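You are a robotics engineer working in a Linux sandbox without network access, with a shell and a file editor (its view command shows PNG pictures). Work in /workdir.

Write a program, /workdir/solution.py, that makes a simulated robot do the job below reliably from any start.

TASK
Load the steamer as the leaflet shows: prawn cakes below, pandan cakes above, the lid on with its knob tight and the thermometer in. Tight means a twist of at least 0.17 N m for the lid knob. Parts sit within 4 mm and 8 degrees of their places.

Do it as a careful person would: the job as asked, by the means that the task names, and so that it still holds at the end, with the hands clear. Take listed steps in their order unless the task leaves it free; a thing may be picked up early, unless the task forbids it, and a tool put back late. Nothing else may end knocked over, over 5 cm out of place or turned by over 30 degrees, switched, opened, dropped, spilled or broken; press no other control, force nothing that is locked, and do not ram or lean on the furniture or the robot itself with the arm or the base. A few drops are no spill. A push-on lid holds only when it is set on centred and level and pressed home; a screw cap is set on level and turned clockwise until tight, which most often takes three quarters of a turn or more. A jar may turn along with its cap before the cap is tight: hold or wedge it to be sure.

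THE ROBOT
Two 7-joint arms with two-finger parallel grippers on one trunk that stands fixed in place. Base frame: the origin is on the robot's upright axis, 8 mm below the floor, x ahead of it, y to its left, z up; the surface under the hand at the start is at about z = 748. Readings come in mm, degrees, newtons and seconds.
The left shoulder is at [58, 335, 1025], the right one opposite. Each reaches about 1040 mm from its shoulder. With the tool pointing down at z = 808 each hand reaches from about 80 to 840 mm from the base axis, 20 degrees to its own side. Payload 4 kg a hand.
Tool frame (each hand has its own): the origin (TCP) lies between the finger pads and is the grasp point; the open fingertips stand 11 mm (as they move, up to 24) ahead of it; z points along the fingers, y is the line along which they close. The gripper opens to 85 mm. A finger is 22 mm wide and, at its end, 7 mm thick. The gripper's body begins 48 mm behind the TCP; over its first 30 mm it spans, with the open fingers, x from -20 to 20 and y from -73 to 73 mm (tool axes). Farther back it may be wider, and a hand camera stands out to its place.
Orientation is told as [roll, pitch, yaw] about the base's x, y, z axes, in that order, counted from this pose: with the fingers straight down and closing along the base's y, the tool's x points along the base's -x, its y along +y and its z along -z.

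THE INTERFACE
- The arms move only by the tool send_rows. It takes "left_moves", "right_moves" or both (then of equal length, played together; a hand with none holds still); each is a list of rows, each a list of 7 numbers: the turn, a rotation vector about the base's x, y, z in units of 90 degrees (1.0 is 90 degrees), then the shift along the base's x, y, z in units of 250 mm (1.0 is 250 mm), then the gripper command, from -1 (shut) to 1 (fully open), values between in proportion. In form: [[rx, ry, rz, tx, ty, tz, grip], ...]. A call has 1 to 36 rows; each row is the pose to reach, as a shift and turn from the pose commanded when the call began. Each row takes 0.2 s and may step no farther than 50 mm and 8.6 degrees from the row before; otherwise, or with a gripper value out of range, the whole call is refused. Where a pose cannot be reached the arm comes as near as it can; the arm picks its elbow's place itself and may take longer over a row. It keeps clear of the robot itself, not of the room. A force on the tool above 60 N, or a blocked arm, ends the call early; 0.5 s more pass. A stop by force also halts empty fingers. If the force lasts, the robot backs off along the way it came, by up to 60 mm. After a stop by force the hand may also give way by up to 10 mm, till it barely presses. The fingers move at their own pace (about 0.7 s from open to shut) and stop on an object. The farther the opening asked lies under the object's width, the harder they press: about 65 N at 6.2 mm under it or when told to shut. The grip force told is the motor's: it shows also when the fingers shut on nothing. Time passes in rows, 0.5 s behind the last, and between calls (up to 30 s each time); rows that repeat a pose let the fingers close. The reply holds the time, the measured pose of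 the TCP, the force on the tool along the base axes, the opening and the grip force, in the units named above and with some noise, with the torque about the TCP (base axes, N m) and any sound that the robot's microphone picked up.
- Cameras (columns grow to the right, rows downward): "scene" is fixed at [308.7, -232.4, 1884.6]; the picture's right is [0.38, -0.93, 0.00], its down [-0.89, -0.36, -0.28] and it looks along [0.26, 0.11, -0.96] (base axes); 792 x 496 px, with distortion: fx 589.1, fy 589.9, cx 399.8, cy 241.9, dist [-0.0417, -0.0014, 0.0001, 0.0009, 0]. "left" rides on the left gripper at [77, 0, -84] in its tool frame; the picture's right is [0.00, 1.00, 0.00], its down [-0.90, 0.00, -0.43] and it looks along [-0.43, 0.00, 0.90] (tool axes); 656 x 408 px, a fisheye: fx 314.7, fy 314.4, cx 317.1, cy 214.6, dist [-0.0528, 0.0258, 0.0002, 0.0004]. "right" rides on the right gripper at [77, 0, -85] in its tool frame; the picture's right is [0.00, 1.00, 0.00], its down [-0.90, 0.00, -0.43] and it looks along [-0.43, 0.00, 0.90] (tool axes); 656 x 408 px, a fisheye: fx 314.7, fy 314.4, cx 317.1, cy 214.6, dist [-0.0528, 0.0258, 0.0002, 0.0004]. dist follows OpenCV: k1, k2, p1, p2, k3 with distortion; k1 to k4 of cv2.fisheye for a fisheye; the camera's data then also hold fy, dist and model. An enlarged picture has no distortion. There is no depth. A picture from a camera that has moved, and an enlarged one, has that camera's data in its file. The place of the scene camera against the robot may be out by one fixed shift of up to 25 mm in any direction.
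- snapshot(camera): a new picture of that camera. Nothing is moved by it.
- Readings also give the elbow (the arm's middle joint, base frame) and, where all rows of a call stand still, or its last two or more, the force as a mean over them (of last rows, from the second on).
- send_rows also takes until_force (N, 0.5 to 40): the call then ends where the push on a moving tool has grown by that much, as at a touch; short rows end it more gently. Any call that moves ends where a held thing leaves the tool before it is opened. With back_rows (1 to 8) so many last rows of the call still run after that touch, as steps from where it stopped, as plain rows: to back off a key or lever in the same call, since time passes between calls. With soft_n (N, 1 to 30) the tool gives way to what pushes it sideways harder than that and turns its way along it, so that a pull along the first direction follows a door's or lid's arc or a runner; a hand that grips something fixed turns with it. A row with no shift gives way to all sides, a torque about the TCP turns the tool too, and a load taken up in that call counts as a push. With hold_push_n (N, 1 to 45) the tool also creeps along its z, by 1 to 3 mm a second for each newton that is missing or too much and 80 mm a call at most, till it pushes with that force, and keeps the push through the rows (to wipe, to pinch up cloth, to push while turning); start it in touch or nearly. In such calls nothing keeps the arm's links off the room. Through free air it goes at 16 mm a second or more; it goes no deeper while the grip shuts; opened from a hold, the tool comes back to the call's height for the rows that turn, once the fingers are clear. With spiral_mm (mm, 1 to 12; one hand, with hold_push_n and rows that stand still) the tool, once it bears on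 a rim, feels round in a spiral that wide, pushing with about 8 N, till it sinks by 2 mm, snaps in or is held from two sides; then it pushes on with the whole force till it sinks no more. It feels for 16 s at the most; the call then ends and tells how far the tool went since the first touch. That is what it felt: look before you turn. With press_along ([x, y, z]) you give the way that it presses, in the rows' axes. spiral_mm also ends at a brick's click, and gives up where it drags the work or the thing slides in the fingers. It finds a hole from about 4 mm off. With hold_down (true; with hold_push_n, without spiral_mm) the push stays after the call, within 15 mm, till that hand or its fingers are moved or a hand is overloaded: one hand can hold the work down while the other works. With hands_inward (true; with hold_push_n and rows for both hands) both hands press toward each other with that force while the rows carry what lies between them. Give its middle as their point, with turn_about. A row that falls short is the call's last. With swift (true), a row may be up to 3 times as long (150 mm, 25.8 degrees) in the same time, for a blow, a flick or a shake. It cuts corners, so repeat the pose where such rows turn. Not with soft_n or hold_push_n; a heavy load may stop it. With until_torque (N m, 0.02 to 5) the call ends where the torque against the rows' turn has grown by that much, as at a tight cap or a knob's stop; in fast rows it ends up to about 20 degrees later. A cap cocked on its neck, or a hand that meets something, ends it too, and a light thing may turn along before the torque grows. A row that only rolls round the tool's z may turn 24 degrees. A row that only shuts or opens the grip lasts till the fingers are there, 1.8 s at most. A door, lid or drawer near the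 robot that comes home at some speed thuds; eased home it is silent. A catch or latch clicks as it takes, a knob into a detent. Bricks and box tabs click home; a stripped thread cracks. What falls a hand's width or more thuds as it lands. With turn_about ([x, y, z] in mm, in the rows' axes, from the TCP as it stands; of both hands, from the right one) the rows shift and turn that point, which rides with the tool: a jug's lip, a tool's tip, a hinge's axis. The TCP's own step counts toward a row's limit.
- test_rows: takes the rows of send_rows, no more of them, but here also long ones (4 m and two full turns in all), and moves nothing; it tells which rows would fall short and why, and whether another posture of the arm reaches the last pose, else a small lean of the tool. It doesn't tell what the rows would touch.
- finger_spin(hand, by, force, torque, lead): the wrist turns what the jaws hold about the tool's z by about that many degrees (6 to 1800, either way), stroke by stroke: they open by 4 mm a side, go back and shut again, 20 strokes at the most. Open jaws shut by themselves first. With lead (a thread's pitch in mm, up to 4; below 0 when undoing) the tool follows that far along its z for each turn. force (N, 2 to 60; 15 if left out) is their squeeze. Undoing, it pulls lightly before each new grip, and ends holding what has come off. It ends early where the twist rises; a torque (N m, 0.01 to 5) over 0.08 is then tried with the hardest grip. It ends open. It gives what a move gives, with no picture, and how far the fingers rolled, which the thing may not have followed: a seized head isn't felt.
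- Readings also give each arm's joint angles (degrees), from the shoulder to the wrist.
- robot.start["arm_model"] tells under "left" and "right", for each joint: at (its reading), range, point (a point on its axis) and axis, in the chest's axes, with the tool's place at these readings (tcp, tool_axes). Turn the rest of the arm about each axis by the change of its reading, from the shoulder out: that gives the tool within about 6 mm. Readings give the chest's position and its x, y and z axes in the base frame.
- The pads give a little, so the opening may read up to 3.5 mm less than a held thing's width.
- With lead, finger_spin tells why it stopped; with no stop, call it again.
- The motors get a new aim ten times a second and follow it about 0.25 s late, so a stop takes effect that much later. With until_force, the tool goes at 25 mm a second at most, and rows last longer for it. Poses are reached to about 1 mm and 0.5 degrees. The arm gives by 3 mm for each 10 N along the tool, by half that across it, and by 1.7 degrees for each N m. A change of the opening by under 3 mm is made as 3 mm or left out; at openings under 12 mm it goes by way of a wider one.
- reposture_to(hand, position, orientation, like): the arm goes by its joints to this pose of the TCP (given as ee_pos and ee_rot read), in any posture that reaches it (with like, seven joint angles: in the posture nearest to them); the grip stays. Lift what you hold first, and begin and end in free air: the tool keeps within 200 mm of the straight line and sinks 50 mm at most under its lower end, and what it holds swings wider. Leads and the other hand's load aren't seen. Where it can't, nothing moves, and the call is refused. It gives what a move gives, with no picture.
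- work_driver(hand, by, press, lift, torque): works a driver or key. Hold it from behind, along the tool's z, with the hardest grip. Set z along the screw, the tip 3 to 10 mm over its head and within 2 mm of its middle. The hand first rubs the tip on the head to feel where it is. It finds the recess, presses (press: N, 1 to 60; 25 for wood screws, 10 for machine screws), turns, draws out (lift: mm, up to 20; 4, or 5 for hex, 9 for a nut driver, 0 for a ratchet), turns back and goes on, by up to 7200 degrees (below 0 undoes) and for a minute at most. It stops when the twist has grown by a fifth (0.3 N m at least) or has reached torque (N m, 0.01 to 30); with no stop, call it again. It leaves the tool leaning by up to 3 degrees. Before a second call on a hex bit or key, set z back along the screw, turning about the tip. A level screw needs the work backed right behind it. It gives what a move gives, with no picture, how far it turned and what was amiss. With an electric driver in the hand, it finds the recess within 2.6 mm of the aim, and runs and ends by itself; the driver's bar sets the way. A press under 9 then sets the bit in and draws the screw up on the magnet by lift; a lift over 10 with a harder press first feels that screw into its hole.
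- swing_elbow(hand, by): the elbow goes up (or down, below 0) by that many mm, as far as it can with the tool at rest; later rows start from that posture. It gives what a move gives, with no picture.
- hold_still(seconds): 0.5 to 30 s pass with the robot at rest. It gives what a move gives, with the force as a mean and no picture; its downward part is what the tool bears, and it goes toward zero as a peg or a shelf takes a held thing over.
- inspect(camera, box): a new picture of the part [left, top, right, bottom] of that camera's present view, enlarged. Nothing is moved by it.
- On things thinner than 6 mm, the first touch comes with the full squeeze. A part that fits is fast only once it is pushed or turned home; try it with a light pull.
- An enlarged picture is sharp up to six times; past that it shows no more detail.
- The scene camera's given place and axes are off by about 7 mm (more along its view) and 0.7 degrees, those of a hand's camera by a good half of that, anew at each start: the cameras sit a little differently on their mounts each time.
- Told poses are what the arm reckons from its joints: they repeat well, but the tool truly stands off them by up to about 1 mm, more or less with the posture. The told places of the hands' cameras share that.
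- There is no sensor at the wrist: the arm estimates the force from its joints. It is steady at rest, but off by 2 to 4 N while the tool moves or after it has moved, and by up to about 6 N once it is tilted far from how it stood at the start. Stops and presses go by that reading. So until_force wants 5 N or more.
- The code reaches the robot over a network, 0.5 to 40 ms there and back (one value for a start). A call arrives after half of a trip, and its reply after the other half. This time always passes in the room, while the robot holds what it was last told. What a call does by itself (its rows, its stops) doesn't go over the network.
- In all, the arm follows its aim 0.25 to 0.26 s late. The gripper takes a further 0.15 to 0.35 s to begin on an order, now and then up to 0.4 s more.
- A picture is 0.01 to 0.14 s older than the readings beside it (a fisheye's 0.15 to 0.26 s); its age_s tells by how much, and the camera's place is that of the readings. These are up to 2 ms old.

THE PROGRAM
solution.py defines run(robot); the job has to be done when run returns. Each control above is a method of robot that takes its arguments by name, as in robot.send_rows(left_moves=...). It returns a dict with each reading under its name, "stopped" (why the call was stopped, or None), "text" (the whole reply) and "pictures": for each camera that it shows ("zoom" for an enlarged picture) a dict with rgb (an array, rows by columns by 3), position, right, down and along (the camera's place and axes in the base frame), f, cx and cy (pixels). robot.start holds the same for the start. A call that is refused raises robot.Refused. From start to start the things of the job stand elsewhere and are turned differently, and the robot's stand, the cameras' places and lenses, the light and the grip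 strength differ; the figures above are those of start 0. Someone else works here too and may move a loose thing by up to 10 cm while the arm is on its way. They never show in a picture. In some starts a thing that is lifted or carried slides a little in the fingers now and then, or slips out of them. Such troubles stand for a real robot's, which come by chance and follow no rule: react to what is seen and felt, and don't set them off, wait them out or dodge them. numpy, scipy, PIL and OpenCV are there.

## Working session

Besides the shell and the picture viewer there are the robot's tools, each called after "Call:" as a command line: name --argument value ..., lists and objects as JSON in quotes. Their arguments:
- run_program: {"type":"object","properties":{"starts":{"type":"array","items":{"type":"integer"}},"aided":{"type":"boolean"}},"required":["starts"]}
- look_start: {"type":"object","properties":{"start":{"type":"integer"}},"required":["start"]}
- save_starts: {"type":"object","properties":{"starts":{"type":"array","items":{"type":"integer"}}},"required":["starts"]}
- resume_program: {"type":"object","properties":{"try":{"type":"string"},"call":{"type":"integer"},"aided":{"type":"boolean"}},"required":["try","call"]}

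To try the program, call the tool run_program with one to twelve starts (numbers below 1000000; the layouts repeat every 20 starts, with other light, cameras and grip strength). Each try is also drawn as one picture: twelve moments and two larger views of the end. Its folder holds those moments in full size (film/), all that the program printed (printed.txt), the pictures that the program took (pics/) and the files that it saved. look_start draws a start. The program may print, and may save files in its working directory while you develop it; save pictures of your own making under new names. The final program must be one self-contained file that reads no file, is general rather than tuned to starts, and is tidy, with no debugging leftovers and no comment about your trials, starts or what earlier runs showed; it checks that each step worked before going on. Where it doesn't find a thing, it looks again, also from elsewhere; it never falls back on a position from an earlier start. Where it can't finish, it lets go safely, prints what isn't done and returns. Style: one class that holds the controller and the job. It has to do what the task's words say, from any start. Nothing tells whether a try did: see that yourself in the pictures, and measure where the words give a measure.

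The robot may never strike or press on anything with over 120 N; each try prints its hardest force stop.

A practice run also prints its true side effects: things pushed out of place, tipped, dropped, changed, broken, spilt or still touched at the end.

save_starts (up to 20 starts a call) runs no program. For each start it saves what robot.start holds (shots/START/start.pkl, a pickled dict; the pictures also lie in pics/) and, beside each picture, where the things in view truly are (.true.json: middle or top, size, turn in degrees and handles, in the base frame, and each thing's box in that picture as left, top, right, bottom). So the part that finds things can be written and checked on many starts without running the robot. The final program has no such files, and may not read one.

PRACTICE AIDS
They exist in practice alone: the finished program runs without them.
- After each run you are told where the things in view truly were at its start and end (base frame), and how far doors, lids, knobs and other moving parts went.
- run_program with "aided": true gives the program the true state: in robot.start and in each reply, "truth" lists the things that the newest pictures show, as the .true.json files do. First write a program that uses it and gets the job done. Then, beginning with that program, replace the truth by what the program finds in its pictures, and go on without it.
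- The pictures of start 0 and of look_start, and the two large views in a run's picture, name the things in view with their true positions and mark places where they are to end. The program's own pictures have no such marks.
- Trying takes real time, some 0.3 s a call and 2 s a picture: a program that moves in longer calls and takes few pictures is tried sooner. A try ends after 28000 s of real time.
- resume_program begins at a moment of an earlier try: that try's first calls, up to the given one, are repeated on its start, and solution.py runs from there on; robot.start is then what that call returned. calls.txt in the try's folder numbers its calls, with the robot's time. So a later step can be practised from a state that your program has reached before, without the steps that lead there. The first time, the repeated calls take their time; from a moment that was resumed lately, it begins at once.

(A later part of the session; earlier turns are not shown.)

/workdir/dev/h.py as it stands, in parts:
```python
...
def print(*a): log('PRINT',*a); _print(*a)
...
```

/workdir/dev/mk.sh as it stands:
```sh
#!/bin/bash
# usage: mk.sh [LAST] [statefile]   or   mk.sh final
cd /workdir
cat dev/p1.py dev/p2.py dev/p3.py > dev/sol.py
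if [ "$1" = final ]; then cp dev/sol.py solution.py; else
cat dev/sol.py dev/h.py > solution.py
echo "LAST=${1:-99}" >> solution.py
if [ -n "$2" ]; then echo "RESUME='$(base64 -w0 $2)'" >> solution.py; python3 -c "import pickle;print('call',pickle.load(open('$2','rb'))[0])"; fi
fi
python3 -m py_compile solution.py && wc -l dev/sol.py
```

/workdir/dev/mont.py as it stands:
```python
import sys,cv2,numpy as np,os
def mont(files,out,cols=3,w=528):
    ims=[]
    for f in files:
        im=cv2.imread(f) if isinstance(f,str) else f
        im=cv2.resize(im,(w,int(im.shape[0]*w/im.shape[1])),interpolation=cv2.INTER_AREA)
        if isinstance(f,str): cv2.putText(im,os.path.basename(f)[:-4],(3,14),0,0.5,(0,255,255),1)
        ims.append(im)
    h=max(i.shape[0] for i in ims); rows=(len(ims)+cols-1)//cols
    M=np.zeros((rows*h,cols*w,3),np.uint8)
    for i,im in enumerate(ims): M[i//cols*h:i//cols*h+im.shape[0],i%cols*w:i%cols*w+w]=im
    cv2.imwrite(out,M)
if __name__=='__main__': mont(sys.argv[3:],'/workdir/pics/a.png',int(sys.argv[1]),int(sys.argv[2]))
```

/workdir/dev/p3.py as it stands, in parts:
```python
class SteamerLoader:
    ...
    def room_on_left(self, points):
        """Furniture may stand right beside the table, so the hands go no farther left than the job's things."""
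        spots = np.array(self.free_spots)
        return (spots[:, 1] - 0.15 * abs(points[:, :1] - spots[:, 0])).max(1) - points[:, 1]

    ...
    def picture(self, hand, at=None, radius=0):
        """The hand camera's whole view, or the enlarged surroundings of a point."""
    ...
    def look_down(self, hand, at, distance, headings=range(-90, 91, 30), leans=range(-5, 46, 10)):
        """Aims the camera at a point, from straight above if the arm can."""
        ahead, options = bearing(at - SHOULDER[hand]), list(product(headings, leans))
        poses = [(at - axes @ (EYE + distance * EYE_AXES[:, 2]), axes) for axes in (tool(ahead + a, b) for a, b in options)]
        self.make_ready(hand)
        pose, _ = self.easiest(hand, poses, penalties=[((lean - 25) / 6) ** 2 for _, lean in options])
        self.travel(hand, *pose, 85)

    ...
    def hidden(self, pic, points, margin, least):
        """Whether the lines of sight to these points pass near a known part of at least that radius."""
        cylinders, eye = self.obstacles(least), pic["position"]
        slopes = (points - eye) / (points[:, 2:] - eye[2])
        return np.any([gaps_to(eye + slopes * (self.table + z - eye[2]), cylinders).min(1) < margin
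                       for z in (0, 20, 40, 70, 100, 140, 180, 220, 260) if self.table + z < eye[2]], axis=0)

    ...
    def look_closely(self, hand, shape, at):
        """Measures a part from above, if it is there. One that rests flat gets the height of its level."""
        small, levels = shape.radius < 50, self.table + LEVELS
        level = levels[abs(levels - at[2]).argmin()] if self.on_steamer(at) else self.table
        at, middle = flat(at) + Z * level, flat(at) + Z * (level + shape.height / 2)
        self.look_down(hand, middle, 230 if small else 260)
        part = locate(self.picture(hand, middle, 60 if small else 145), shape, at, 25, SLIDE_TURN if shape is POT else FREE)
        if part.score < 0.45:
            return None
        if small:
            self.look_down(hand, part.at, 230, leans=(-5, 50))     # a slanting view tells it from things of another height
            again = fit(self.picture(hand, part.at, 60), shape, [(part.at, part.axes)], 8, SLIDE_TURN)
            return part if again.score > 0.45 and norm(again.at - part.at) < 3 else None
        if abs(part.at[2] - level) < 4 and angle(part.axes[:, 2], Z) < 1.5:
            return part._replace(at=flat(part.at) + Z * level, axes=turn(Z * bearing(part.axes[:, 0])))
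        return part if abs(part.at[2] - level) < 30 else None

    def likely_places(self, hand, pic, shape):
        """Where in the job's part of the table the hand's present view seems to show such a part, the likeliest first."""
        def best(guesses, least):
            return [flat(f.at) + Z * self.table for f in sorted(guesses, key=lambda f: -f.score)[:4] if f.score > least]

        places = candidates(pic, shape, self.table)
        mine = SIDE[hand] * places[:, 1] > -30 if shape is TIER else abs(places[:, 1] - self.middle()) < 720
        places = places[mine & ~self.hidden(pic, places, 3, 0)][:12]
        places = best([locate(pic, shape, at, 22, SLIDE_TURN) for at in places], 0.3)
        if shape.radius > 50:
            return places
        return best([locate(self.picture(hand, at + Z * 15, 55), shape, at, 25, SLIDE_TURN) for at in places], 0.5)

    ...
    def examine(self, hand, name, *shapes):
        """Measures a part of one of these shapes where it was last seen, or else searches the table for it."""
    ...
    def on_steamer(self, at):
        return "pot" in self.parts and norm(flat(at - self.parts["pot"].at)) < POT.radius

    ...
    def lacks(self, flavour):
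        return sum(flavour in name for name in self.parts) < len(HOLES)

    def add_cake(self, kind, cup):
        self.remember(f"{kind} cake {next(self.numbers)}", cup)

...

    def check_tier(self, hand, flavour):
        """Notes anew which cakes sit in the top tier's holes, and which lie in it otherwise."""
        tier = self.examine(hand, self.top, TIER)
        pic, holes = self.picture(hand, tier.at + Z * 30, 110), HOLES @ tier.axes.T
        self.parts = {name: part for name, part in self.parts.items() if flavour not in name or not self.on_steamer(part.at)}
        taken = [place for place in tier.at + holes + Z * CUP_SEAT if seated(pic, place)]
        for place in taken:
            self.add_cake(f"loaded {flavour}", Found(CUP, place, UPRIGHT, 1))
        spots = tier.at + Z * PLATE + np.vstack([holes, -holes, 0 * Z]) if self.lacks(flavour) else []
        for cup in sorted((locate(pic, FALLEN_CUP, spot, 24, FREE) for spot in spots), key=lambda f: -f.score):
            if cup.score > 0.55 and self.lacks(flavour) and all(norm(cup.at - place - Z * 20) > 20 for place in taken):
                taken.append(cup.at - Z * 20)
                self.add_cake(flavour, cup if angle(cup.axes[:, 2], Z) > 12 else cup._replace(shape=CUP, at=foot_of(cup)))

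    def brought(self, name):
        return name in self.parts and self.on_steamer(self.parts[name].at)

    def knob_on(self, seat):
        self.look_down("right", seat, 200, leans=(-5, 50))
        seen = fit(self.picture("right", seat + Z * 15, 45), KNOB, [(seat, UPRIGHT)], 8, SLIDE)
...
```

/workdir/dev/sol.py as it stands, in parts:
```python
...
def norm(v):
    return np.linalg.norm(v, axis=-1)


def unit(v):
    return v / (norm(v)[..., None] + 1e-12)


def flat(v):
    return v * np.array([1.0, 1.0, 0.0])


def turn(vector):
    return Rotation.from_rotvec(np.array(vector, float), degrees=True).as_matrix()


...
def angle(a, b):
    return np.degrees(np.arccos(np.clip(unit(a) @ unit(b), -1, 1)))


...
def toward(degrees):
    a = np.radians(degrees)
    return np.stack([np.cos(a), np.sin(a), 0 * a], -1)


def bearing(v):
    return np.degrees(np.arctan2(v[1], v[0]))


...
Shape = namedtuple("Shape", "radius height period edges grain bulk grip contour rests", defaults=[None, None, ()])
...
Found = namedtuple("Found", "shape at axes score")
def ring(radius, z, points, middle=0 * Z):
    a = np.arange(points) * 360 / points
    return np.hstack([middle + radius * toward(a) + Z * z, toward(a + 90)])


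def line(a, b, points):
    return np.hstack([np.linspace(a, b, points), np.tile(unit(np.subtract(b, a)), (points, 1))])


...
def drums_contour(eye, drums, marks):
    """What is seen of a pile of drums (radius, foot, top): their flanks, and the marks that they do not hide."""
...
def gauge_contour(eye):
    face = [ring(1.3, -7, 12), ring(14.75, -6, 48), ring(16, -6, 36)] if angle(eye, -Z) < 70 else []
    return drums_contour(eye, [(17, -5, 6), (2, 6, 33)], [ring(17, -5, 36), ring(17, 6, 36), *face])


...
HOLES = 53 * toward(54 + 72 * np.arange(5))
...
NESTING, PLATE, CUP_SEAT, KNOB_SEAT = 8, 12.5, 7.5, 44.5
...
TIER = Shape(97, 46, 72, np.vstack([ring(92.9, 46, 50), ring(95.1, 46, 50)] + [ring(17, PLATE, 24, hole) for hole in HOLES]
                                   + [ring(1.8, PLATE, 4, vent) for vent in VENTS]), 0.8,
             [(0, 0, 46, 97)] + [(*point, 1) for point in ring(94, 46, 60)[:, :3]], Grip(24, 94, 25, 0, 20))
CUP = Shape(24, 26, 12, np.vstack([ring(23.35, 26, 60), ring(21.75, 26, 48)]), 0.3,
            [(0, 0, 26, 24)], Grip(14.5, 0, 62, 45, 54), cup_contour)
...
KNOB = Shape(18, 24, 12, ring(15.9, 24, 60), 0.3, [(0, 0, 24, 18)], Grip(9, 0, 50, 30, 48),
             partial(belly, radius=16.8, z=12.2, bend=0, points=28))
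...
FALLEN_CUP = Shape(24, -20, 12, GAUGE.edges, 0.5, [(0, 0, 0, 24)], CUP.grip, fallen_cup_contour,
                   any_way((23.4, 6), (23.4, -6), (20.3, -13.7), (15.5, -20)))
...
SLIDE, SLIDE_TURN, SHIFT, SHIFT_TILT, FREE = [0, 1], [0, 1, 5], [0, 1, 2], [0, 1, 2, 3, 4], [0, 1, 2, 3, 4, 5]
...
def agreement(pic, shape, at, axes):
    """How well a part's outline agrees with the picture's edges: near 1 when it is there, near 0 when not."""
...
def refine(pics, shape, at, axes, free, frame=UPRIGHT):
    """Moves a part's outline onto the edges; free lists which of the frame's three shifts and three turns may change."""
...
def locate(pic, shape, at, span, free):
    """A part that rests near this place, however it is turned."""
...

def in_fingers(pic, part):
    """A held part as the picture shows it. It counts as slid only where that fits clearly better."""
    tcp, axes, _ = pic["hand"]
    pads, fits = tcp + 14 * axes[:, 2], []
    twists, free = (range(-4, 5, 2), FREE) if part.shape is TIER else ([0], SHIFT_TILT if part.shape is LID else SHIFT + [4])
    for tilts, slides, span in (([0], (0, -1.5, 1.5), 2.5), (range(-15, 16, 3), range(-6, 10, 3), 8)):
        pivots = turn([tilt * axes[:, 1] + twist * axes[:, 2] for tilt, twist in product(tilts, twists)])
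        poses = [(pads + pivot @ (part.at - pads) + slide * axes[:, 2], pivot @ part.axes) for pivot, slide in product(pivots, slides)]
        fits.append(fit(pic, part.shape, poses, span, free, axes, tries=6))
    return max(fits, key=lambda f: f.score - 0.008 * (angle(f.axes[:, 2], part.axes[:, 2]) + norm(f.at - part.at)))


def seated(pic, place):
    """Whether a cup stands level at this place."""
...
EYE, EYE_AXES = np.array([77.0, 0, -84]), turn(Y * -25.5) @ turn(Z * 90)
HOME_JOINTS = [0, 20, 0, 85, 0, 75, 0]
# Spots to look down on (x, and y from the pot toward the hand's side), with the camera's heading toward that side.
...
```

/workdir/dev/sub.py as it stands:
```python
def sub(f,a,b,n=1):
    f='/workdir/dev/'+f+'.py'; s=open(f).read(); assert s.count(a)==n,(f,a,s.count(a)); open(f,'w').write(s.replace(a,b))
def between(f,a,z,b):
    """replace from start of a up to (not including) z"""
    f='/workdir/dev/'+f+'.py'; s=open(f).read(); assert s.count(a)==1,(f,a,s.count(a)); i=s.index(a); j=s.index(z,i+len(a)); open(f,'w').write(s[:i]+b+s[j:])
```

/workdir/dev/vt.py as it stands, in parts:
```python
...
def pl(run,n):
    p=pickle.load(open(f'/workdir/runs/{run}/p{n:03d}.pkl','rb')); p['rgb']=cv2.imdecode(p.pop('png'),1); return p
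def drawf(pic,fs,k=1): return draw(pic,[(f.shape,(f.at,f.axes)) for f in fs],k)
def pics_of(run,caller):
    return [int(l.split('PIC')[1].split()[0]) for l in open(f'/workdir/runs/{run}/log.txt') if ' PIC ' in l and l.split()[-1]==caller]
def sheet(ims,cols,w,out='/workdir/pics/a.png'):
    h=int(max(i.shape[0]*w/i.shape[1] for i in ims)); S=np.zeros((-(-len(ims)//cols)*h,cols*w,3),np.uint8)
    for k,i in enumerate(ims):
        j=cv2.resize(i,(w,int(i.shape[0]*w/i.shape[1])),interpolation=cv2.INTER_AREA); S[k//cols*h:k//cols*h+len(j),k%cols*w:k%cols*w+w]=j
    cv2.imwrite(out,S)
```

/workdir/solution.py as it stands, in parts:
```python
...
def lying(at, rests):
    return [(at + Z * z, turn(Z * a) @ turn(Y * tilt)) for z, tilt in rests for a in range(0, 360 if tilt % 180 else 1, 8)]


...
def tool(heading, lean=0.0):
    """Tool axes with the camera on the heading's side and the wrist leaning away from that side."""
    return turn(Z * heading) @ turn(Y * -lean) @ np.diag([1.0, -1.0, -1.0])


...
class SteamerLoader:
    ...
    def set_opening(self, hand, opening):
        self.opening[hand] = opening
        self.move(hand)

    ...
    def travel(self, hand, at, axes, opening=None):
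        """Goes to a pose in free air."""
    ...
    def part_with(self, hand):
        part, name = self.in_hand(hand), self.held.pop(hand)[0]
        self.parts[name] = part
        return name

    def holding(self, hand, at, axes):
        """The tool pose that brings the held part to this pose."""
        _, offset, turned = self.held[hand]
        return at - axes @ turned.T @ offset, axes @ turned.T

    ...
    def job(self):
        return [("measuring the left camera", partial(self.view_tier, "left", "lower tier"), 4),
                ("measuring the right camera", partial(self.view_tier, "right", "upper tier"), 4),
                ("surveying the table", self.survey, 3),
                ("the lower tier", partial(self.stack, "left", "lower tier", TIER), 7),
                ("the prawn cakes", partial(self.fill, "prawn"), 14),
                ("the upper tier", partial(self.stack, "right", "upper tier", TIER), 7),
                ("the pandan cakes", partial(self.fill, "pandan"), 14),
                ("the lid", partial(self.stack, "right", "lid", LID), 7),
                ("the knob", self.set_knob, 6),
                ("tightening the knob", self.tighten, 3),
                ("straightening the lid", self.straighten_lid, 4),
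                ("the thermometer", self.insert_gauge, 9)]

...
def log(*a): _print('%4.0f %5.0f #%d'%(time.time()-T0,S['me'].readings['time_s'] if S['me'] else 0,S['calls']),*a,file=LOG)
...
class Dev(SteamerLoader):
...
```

View /workdir/pics/a.png

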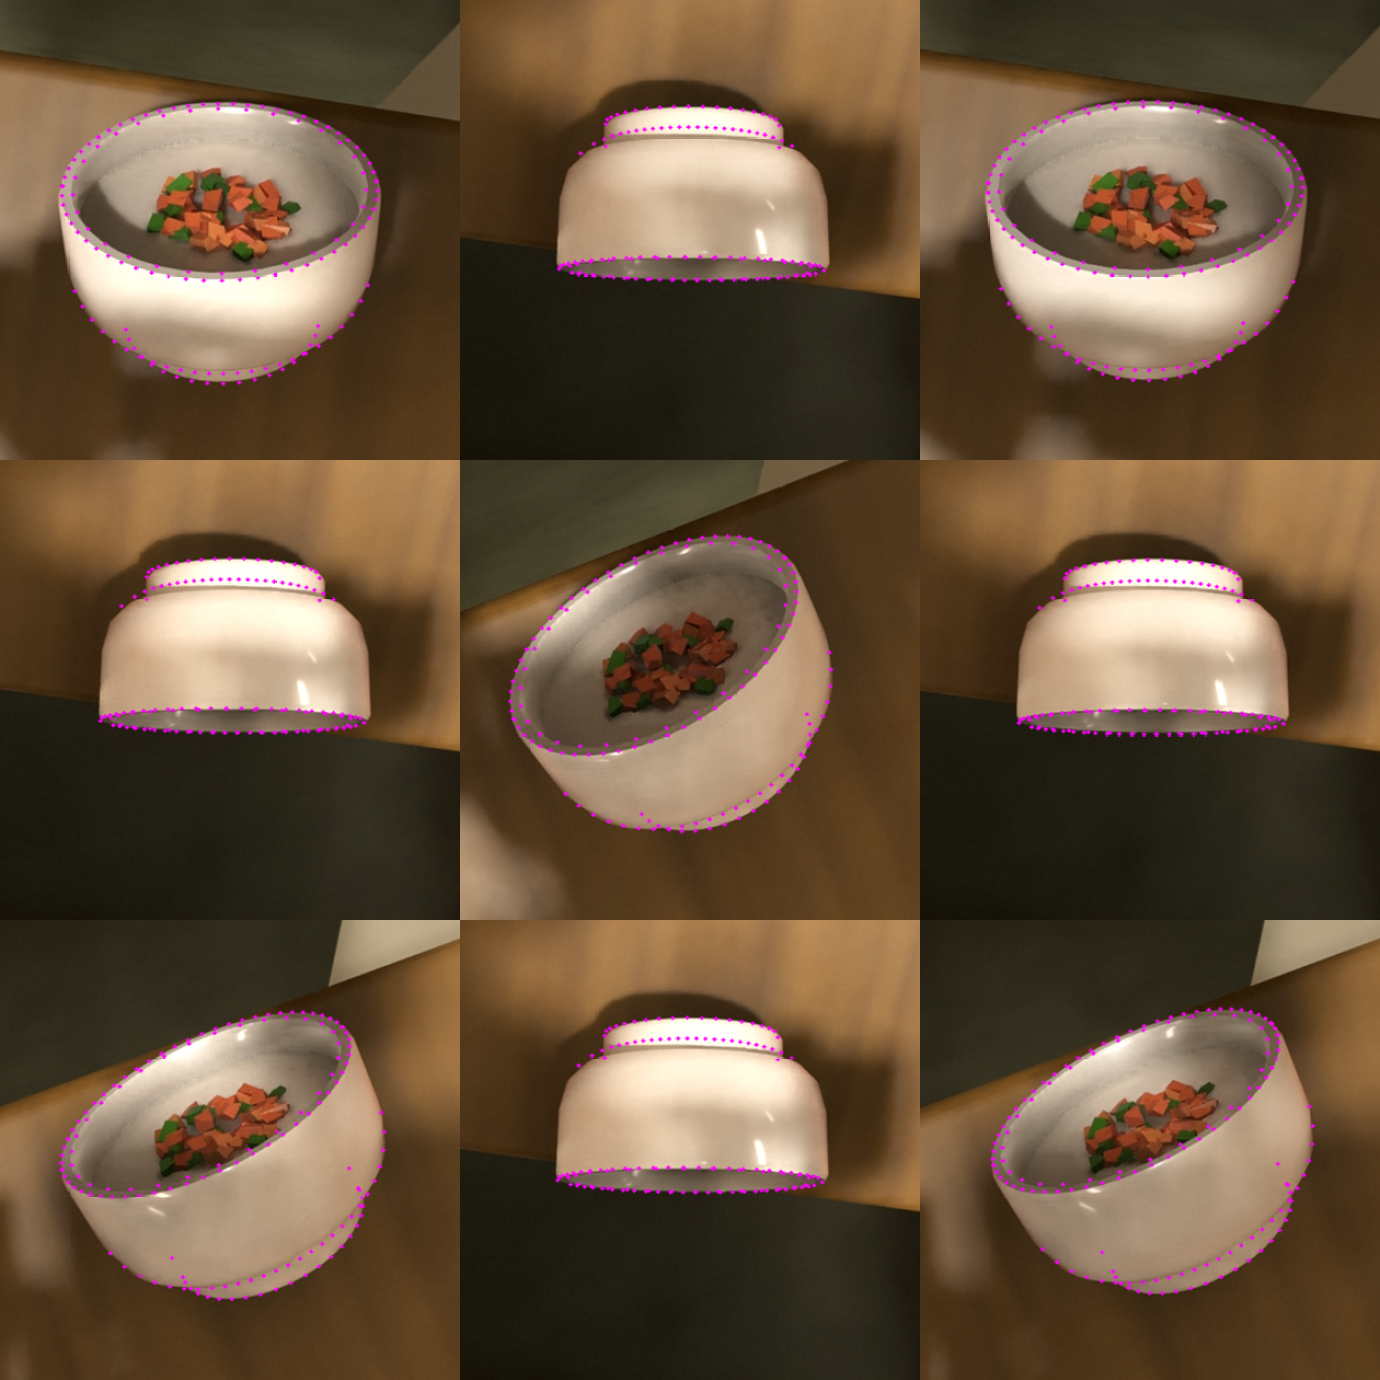

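```bash
cd /workdir/dev && cat > ed.py <<'E'
from sub import *
between('p1','def drums_contour(','HOLES = ','''def gauge_contour(eye):
    dial, stem, side = (17, -5, 6), (2, 6, 33), unit(np.cross(Z, eye))
    face = [ring(1.3, -7, 12), ring(14.75, -6, 48), ring(16, -6, 36)] if angle(eye, -Z) < 70 else []
    flanks = [line(s * r * side + Z * low, s * r * side + Z * high, (high - low) // 2)
              for r, low, high in (dial, stem) for s in (1, -1)]
    rows = unhidden(eye, [(17, -5), (17, 6), (2, 6), (2, 33)], np.vstack([ring(17, -5, 36), ring(17, 6, 36), *face, *flanks]))
    return rows[abs(rows[:, 3:] @ unit(eye)) < 0.96]


def unhidden(eye, profile, rows):
    """The edges that are not behind a round part with this profile of corners (radius, z)."""
    radii, heights = np.transpose(profile)
    way = rows[:, None, :3] + unit(eye - rows[:, None, :3]) * np.geomspace(1, 50, 16)[:, None]
    return rows[(norm(way[..., :2]) > np.interp(way[..., 2], heights, radii, 0, 0) - 0.1).all(1)]


def turned_contour(eye, profile, marks):
    """The outline of a round part from any side and the rings that mark it, in even steps as they are seen."""
    radii, heights = np.transpose(profile)
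    at_eye = radii[1:] + np.diff(radii) / np.diff(heights) * (eye[2] - heights[1:])
    facing = np.degrees(np.arccos(np.clip(at_eye / (norm(eye[:2]) + 1e-9), -1, 1)))
    rows = [ring(r, z, int(6 * r)) for r, z in marks]
    for (r, z), below, above in zip(profile[1:], facing, facing[1:]):
        corner = ring(r, z, int(6 * r))
        around = angle(flat(corner[:, :3]), flat(eye))
        rows.append(corner[(around < below) != (around < above)])
    for k, side in product(np.flatnonzero(facing % 180), (1, -1)):
        a, b = (r * toward(bearing(eye) + side * facing[k]) + Z * z for r, z in profile[k:k + 2])
        rows.append(line(a, b, int(norm(b - a))))
    rows = np.vstack(rows)
    lengths = np.cumsum(norm(np.cross(rows[:, 3:], unit(eye))))
    return unhidden(eye, profile, rows[np.diff(lengths // 2.5, prepend=0) > 0])


def fallen(shape, profile, marks, tilts):
    """A round part that may lie at any of these tilts."""
    rests = [((np.array(profile) @ toward(tilt - 90)[:2]).max(), tilt) for tilt in tilts]
    contour = partial(turned_contour, profile=profile, marks=[profile[0], profile[-1], *marks])
    return Shape(shape.radius, profile[0][1], 12, np.zeros((0, 6)), 0.5, [(0, 0, 0, shape.radius)], shape.grip, contour, rests)


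''')
between('p1','FALLEN_CUP = ','LEAFLET = ','''FALLEN_CUP = fallen(CUP, [(15.6, -20), (15.6, -15.1), (19.6, -15), (22.4, -11), (23.4, 6)], [(13.5, -20), (21.75, 6)],
                    np.linspace(0, 180, 14))
FALLEN_KNOB = fallen(KNOB, [(11, -18), (11, -11), (17, -6), (17, 4), (16, 6)], [], range(60, 181, 15))
''')
E
python3 ed.py && ./mk.sh && cat > v3.py <<'E'
from vt import *
run='044_start308'; P=[(n,pl(run,n)) for n in (29,30,37,38,45,46,47,48,76,77,102,103)]
f=refine([p for _,p in P],FALLEN_CUP,np.array([544.5,389.7,764.7]),turn(Z*95)@turn(Y*54),FREE); print(f.at,f.axes[:,2],f.score)
print([round(float(agreement(p,FALLEN_CUP,f.at,f.axes)),2) for _,p in P])
Q=[pl('046_start304',n) for n in (8,9)]
g=refine(Q,FALLEN_CUP,np.array([455.2,-194.7,743.6]),turn(Y*180),FREE); print(g.at,g.score)
ims=[drawf(p,[refine([p],FALLEN_CUP,f.at,f.axes,SLIDE)])[120:540,120:540] for _,p in (P[0],P[1],P[6],P[4])]+[drawf(p,[g])[120:540,120:540] for p in Q]
sheet(ims,3,500)
E
python3 v3.py
```

```text
1380 dev/sol.py
[544.55 389.69 764.25] [-0.09  0.8   0.59] 0.7877551046197042
[0.9, 0.73, 0.91, 0.73, 0.83, 0.73, 0.84, 0.74, 0.81, 0.7, 0.91, 0.61]
[ 455.55 -194.58  742.07] 0.7682934554632467
```

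View /workdir/pics/a.png

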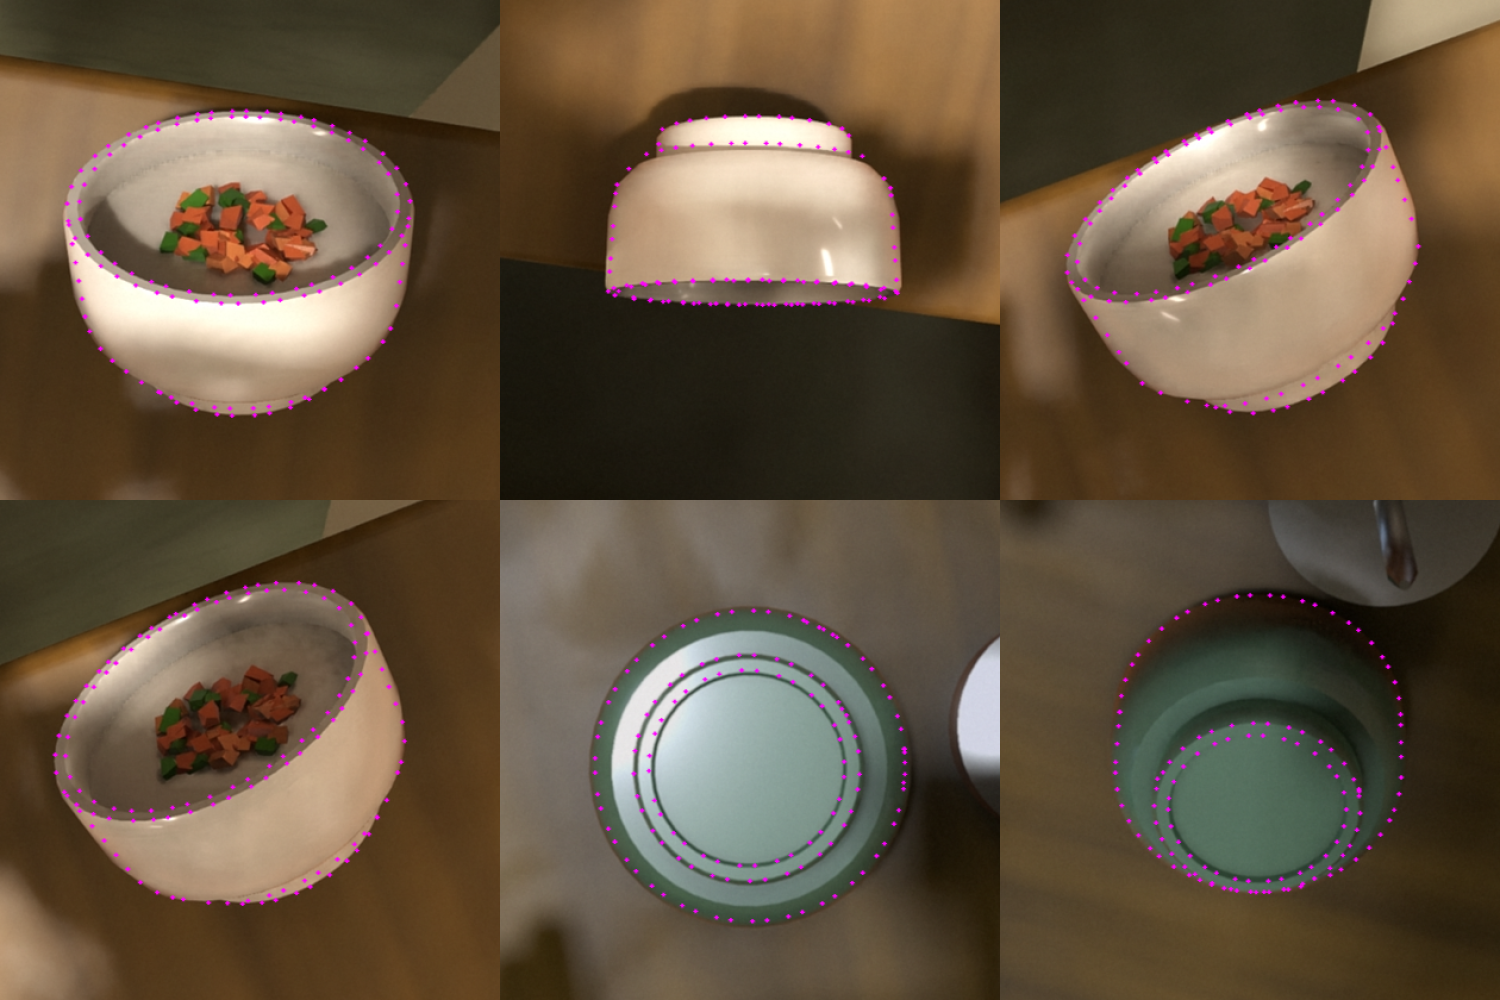

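```bash
cd /workdir/dev && cat > v4.py <<'E'
from vt import *
from scipy.optimize import minimize
P=[pl('044_start308',n) for n in (29,30,45,46,47,48,77)]
f=refine(P,FALLEN_CUP,np.array([544.5,389.7,764.7]),turn(Z*95)@turn(Y*54),FREE)
Q=[pl('046_start304',n) for n in (8,9)]
g=refine(Q,FALLEN_CUP,np.array([455.2,-194.7,743.6]),turn(Y*180),FREE)
V=[(p,refine([p],FALLEN_CUP,h.at,h.axes,SLIDE)) for L,h in ((P,f),(Q,g)) for p in L]
def mk(x): return fallen(CUP,[(x[0],-20),(x[0],x[2]-.1),(x[1],x[2]),(x[3],x[4]),(x[5],x[6]),(x[7],5.9),],[(x[8],-20),(x[9],6)],[0])._replace(grain=0.4)
def cost(x): s=mk(x); return -np.mean([agreement(p,s,h.at,h.axes) for p,h in V])
x=np.array([15.8,19,-14.5,22.5,-10,23.9,-4,23.8,13.4,21.75]); c=cost(x); print(c)
for st in (.6,.3,.3,.15,.1):
    for k in range(len(x)):
        for d in (st,-st):
            y=x.copy(); y[k]+=d; e=cost(y)
            if e<c: x,c=y,e
    print(x,c)
E
python3 v4.py
```

```text
-0.7963204159362909
[ 15.2   19.   -14.5   22.5  -10.    23.9   -4.    23.8   13.4   21.75] -0.7986141818155478
[ 15.5   19.3  -14.2   22.5  -10.3   23.6   -4.3   23.5   13.4   22.05] -0.8376415332819305
[ 15.5   19.6  -13.9   22.8  -10.6   23.6   -4.3   23.5   13.4   22.05] -0.8507255045747028
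[ 15.5   19.75 -13.9   22.95 -10.6   23.6   -4.3   23.65  13.4   22.05] -0.851772439441302
[ 15.5   19.65 -13.9   22.95 -10.6   23.6   -4.4   23.55  13.4   22.05] -0.8530538585353091
```

```bash
cd /workdir/dev && cat > ed.py <<'E'
from sub import *
between('p1','FALLEN_CUP = ','FALLEN_KNOB = ','''FALLEN_CUP = fallen(CUP, [(15.5, -20), (15.5, -14.1), (19.6, -14), (22.9, -10.6), (23.6, -4.4), (23.6, 6)],
                    [(13.4, -20), (22, 6)], np.linspace(0, 180, 14))
''')
sub('p2','def in_fingers(','''def triangulate(pics, part):
    """A part that was found in the first picture, fitted to all of them."""
    sight = unit(part.at - pics[0]["position"])
    return max((refine(pics, part.shape, part.at + d * sight, part.axes, FREE) for d in range(-8, 9, 4)), key=lambda f: f.score)


def in_fingers(''')
between('p3','    def check_tier(','    def brought(','''    def check_tier(self, hand, flavour):
        """Notes anew which cakes sit in the top tier's holes, and which lie in it otherwise."""
        tier = self.examine(hand, self.top, TIER)
        middle, holes = tier.at + Z * 30, HOLES @ tier.axes.T
        above = self.picture(hand, middle, 110)
        self.look_down(hand, middle, 240, leans=ASLANT)
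        aslant = self.picture(hand, middle, 110)
        self.parts = {name: part for name, part in self.parts.items() if flavour not in name or not self.on_steamer(part.at)}
        taken = [place for place in tier.at + holes + Z * CUP_SEAT if seated(aslant, place)]
        for place in taken:
            self.add_cake(f"loaded {flavour}", Found(CUP, place, UPRIGHT, 1))
        spots = tier.at + Z * PLATE + np.vstack([holes, -holes, 0 * Z]) if self.lacks(flavour) else []
        cups = [triangulate([above, aslant], locate(above, FALLEN_CUP, spot, 24, FREE)) for spot in spots]
        for cup in sorted(cups, key=lambda f: -f.score):
            if cup.score > 0.55 and self.lacks(flavour) and all(norm(cup.at - place - Z * 20) > 16 for place in taken):
                taken.append(cup.at - Z * 20)
                self.add_cake(flavour, cup if angle(cup.axes[:, 2], Z) > 13 else Found(CUP, taken[-1], UPRIGHT, 1))

''')
sub('p3','leans=(-5, 50)','leans=ASLANT',3)
sub('p2','HOME_JOINTS = ','ASLANT = (-5, 50)                                 # leans of the hand at which the camera looks down at a slant\nHOME_JOINTS = ')
sub('p3','''        places = places[mine & ~self.hidden(pic, places, 3, 0)][:12]''','''        within_reach = (abs(places[:, 0] - 600) < 380) & (self.room_on_left(places) > -20)
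        places = places[mine & within_reach & ~self.hidden(pic, places, 3, 0)][:12]''')
E
python3 ed.py && ./mk.sh && cat > v5.py <<'E'
from vt import *
J=[(r,n) for r in ('044_start308','045_start318','046_start304') for n in pics_of(r,'check_tier')]
for r in ('043_start302','043_start309','043_start310','043_start313'):
    J+=[(r,n) for n in pics_of(r,'look_closely') if n-1 in pics_of(r,'load_cake')]
for r,n in J[int(sys.argv[1])::2]:
    p=pl(r,n); at,ax=p['top']; H=HOLES@ax.T; T=[t for t in p['truth'] if 'cake' in t['name'] and t['centre'][2]>at[2]]; good=[];bad=[]; t0=time.time()
    for s in at+Z*PLATE+np.vstack([H,-H,0*Z]):
        f=locate(p,FALLEN_CUP,s,24,FREE); c=f.at-7*f.axes[:,2]; t=min(T,key=lambda t:norm(c-t['centre']),default=None)
        if t and norm(c-t['centre'])<14: good.append('%.0f:%.0f/%d,e%.0f'%(f.score*100,angle(f.axes[:,2],Z),t['tilt'],norm(c-t['centre'])))
        else: bad.append('%.0f:%.0f'%(f.score*100,angle(f.axes[:,2],Z)))
    print(r,n,'%.0fs'%(time.time()-t0),len(T),*sorted(good)[::-1][:len(T)+1],'| bad',*sorted(bad)[::-1][:2],flush=True)
E
(python3 v5.py 0 & python3 v5.py 1; wait)
```

```text
1392 dev/sol.py
044_start308 141 100s 3 95:16/0,e4 95:16/0,e4 78:5/0,e2 78:12/0,e4 | bad 48:26 41:83
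044_start308 2 101s 2 95:16/0,e3 95:13/0,e3 82:5/0,e3 | bad 40:96 40:41
045_start318 5 94s 1 86:15/0,e4 | bad 54:115 52:27
045_start318 2 94s 2 90:12/0,e4 88:9/0,e5 85:179/180,e1 | bad 50:108 46:97
046_start304 13 92s 0 | bad 46:168 44:139
046_start304 2 94s 0 | bad 44:94 43:162
046_start304 38 89s 3 91:2/0,e1 86:9/0,e2 81:11/0,e2 79:3/0,e1 | bad 65:37 44:84
046_start304 35 92s 3 92:12/0,e7 91:10/0,e3 89:7/0,e4 89:4/0,e1 | bad 49:40 43:98
043_start302 47 63s 5 96:19/0,e4 92:15/0,e3 88:9/0,e3 88:10/0,e13 87:12/0,e3 86:20/0,e5 | bad 39:149
046_start304 56 91s 3 94:8/0,e4 92:17/0,e4 91:17/0,e4 90:7/0,e3 | bad 45:41 42:167
043_start309 47 61s 5 91:2/0,e1 91:14/0,e2 89:6/0,e1 87:7/0,e1 85:3/0,e1 82:23/0,e5 | bad 44:97
043_start302 72 62s 5 94:8/0,e5 92:14/0,e4 89:26/0,e4 89:12/0,e7 86:25/0,e4 85:1/0,e1 | bad 77:23 49:80
043_start310 50 59s 5 90:16/0,e3 89:16/0,e3 85:1/0,e1 84:14/0,e4 83:20/0,e4 82:7/0,e5 | bad 50:37 45:98
Still running in the background as job /tmp/bash_jobs.1000/80a6d485b491 (pid 11726).
```

```bash
kill -- -$(cat /tmp/bash_jobs.1000/80a6d485b491/pid) 2>/dev/null; cd /workdir/dev && cat > ed.py <<'E'
from sub import *
sub('p1','np.zeros((0, 6)), 0.5, [(0, 0, 0, shape.radius)]','np.zeros((0, 6)), 0.65, [(0, 0, 0, shape.radius)]')
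sub('p2','''    return [(at + Z * z, turn(Z * a) @ turn(Y * tilt)) for z, tilt in rests for a in range(0, 360 if tilt % 180 else 1, 8)]''',
'''    return [(at + Z * z, turn(Z * a) @ turn(Y * tilt))
            for z, tilt in rests for a in np.arange(0, 360, 8 / max(toward(tilt)[1], 0.02))]''')
sub('p3','Z * 20) > 16 for','Z * 20) > 19 for')
sub('p3','"), 14)','"), 18)',2)
sub('p3','self.set_knob, 6','self.set_knob, 8')
E
python3 ed.py; cat > x4.py <<'E'

_regard=Dev.regard; RNG=np.random.default_rng(); DROPS={}
def regard(s,h):
    sh=s.parts[s.held[h][0]].shape; k=S['step']
    if sh is KNOB and not DROPS.get(k) or sh is CUP and DROPS.get(k,0)<2 and RNG.random()<0.45:
        DROPS[k]=DROPS.get(k,0)+1; top=s.parts[s.top].at
        if sh is CUP and (RNG.random()<0.7 or not s.vacated[h]): at=top+toward(RNG.uniform(0,360))*RNG.uniform(20,88)+Z*RNG.uniform(75,100)
        else: at=s.vacated[h][0]+Z*RNG.uniform(60,110)
        ax=tool(s.aim[h][6],RNG.uniform(15,45))@s.held[h][2]
        s.travel(h,*s.holding(h,at,ax)); n=s.part_with(h); s.set_opening(h,62); log('DROP',n,at); raise RuntimeError('test drop of '+n)
    return _regard(s,h)
Dev.regard=regard
E
cd ..; dev/mk.sh 9; cat dev/x4.py >> solution.py
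```

```text
1393 dev/sol.py
```

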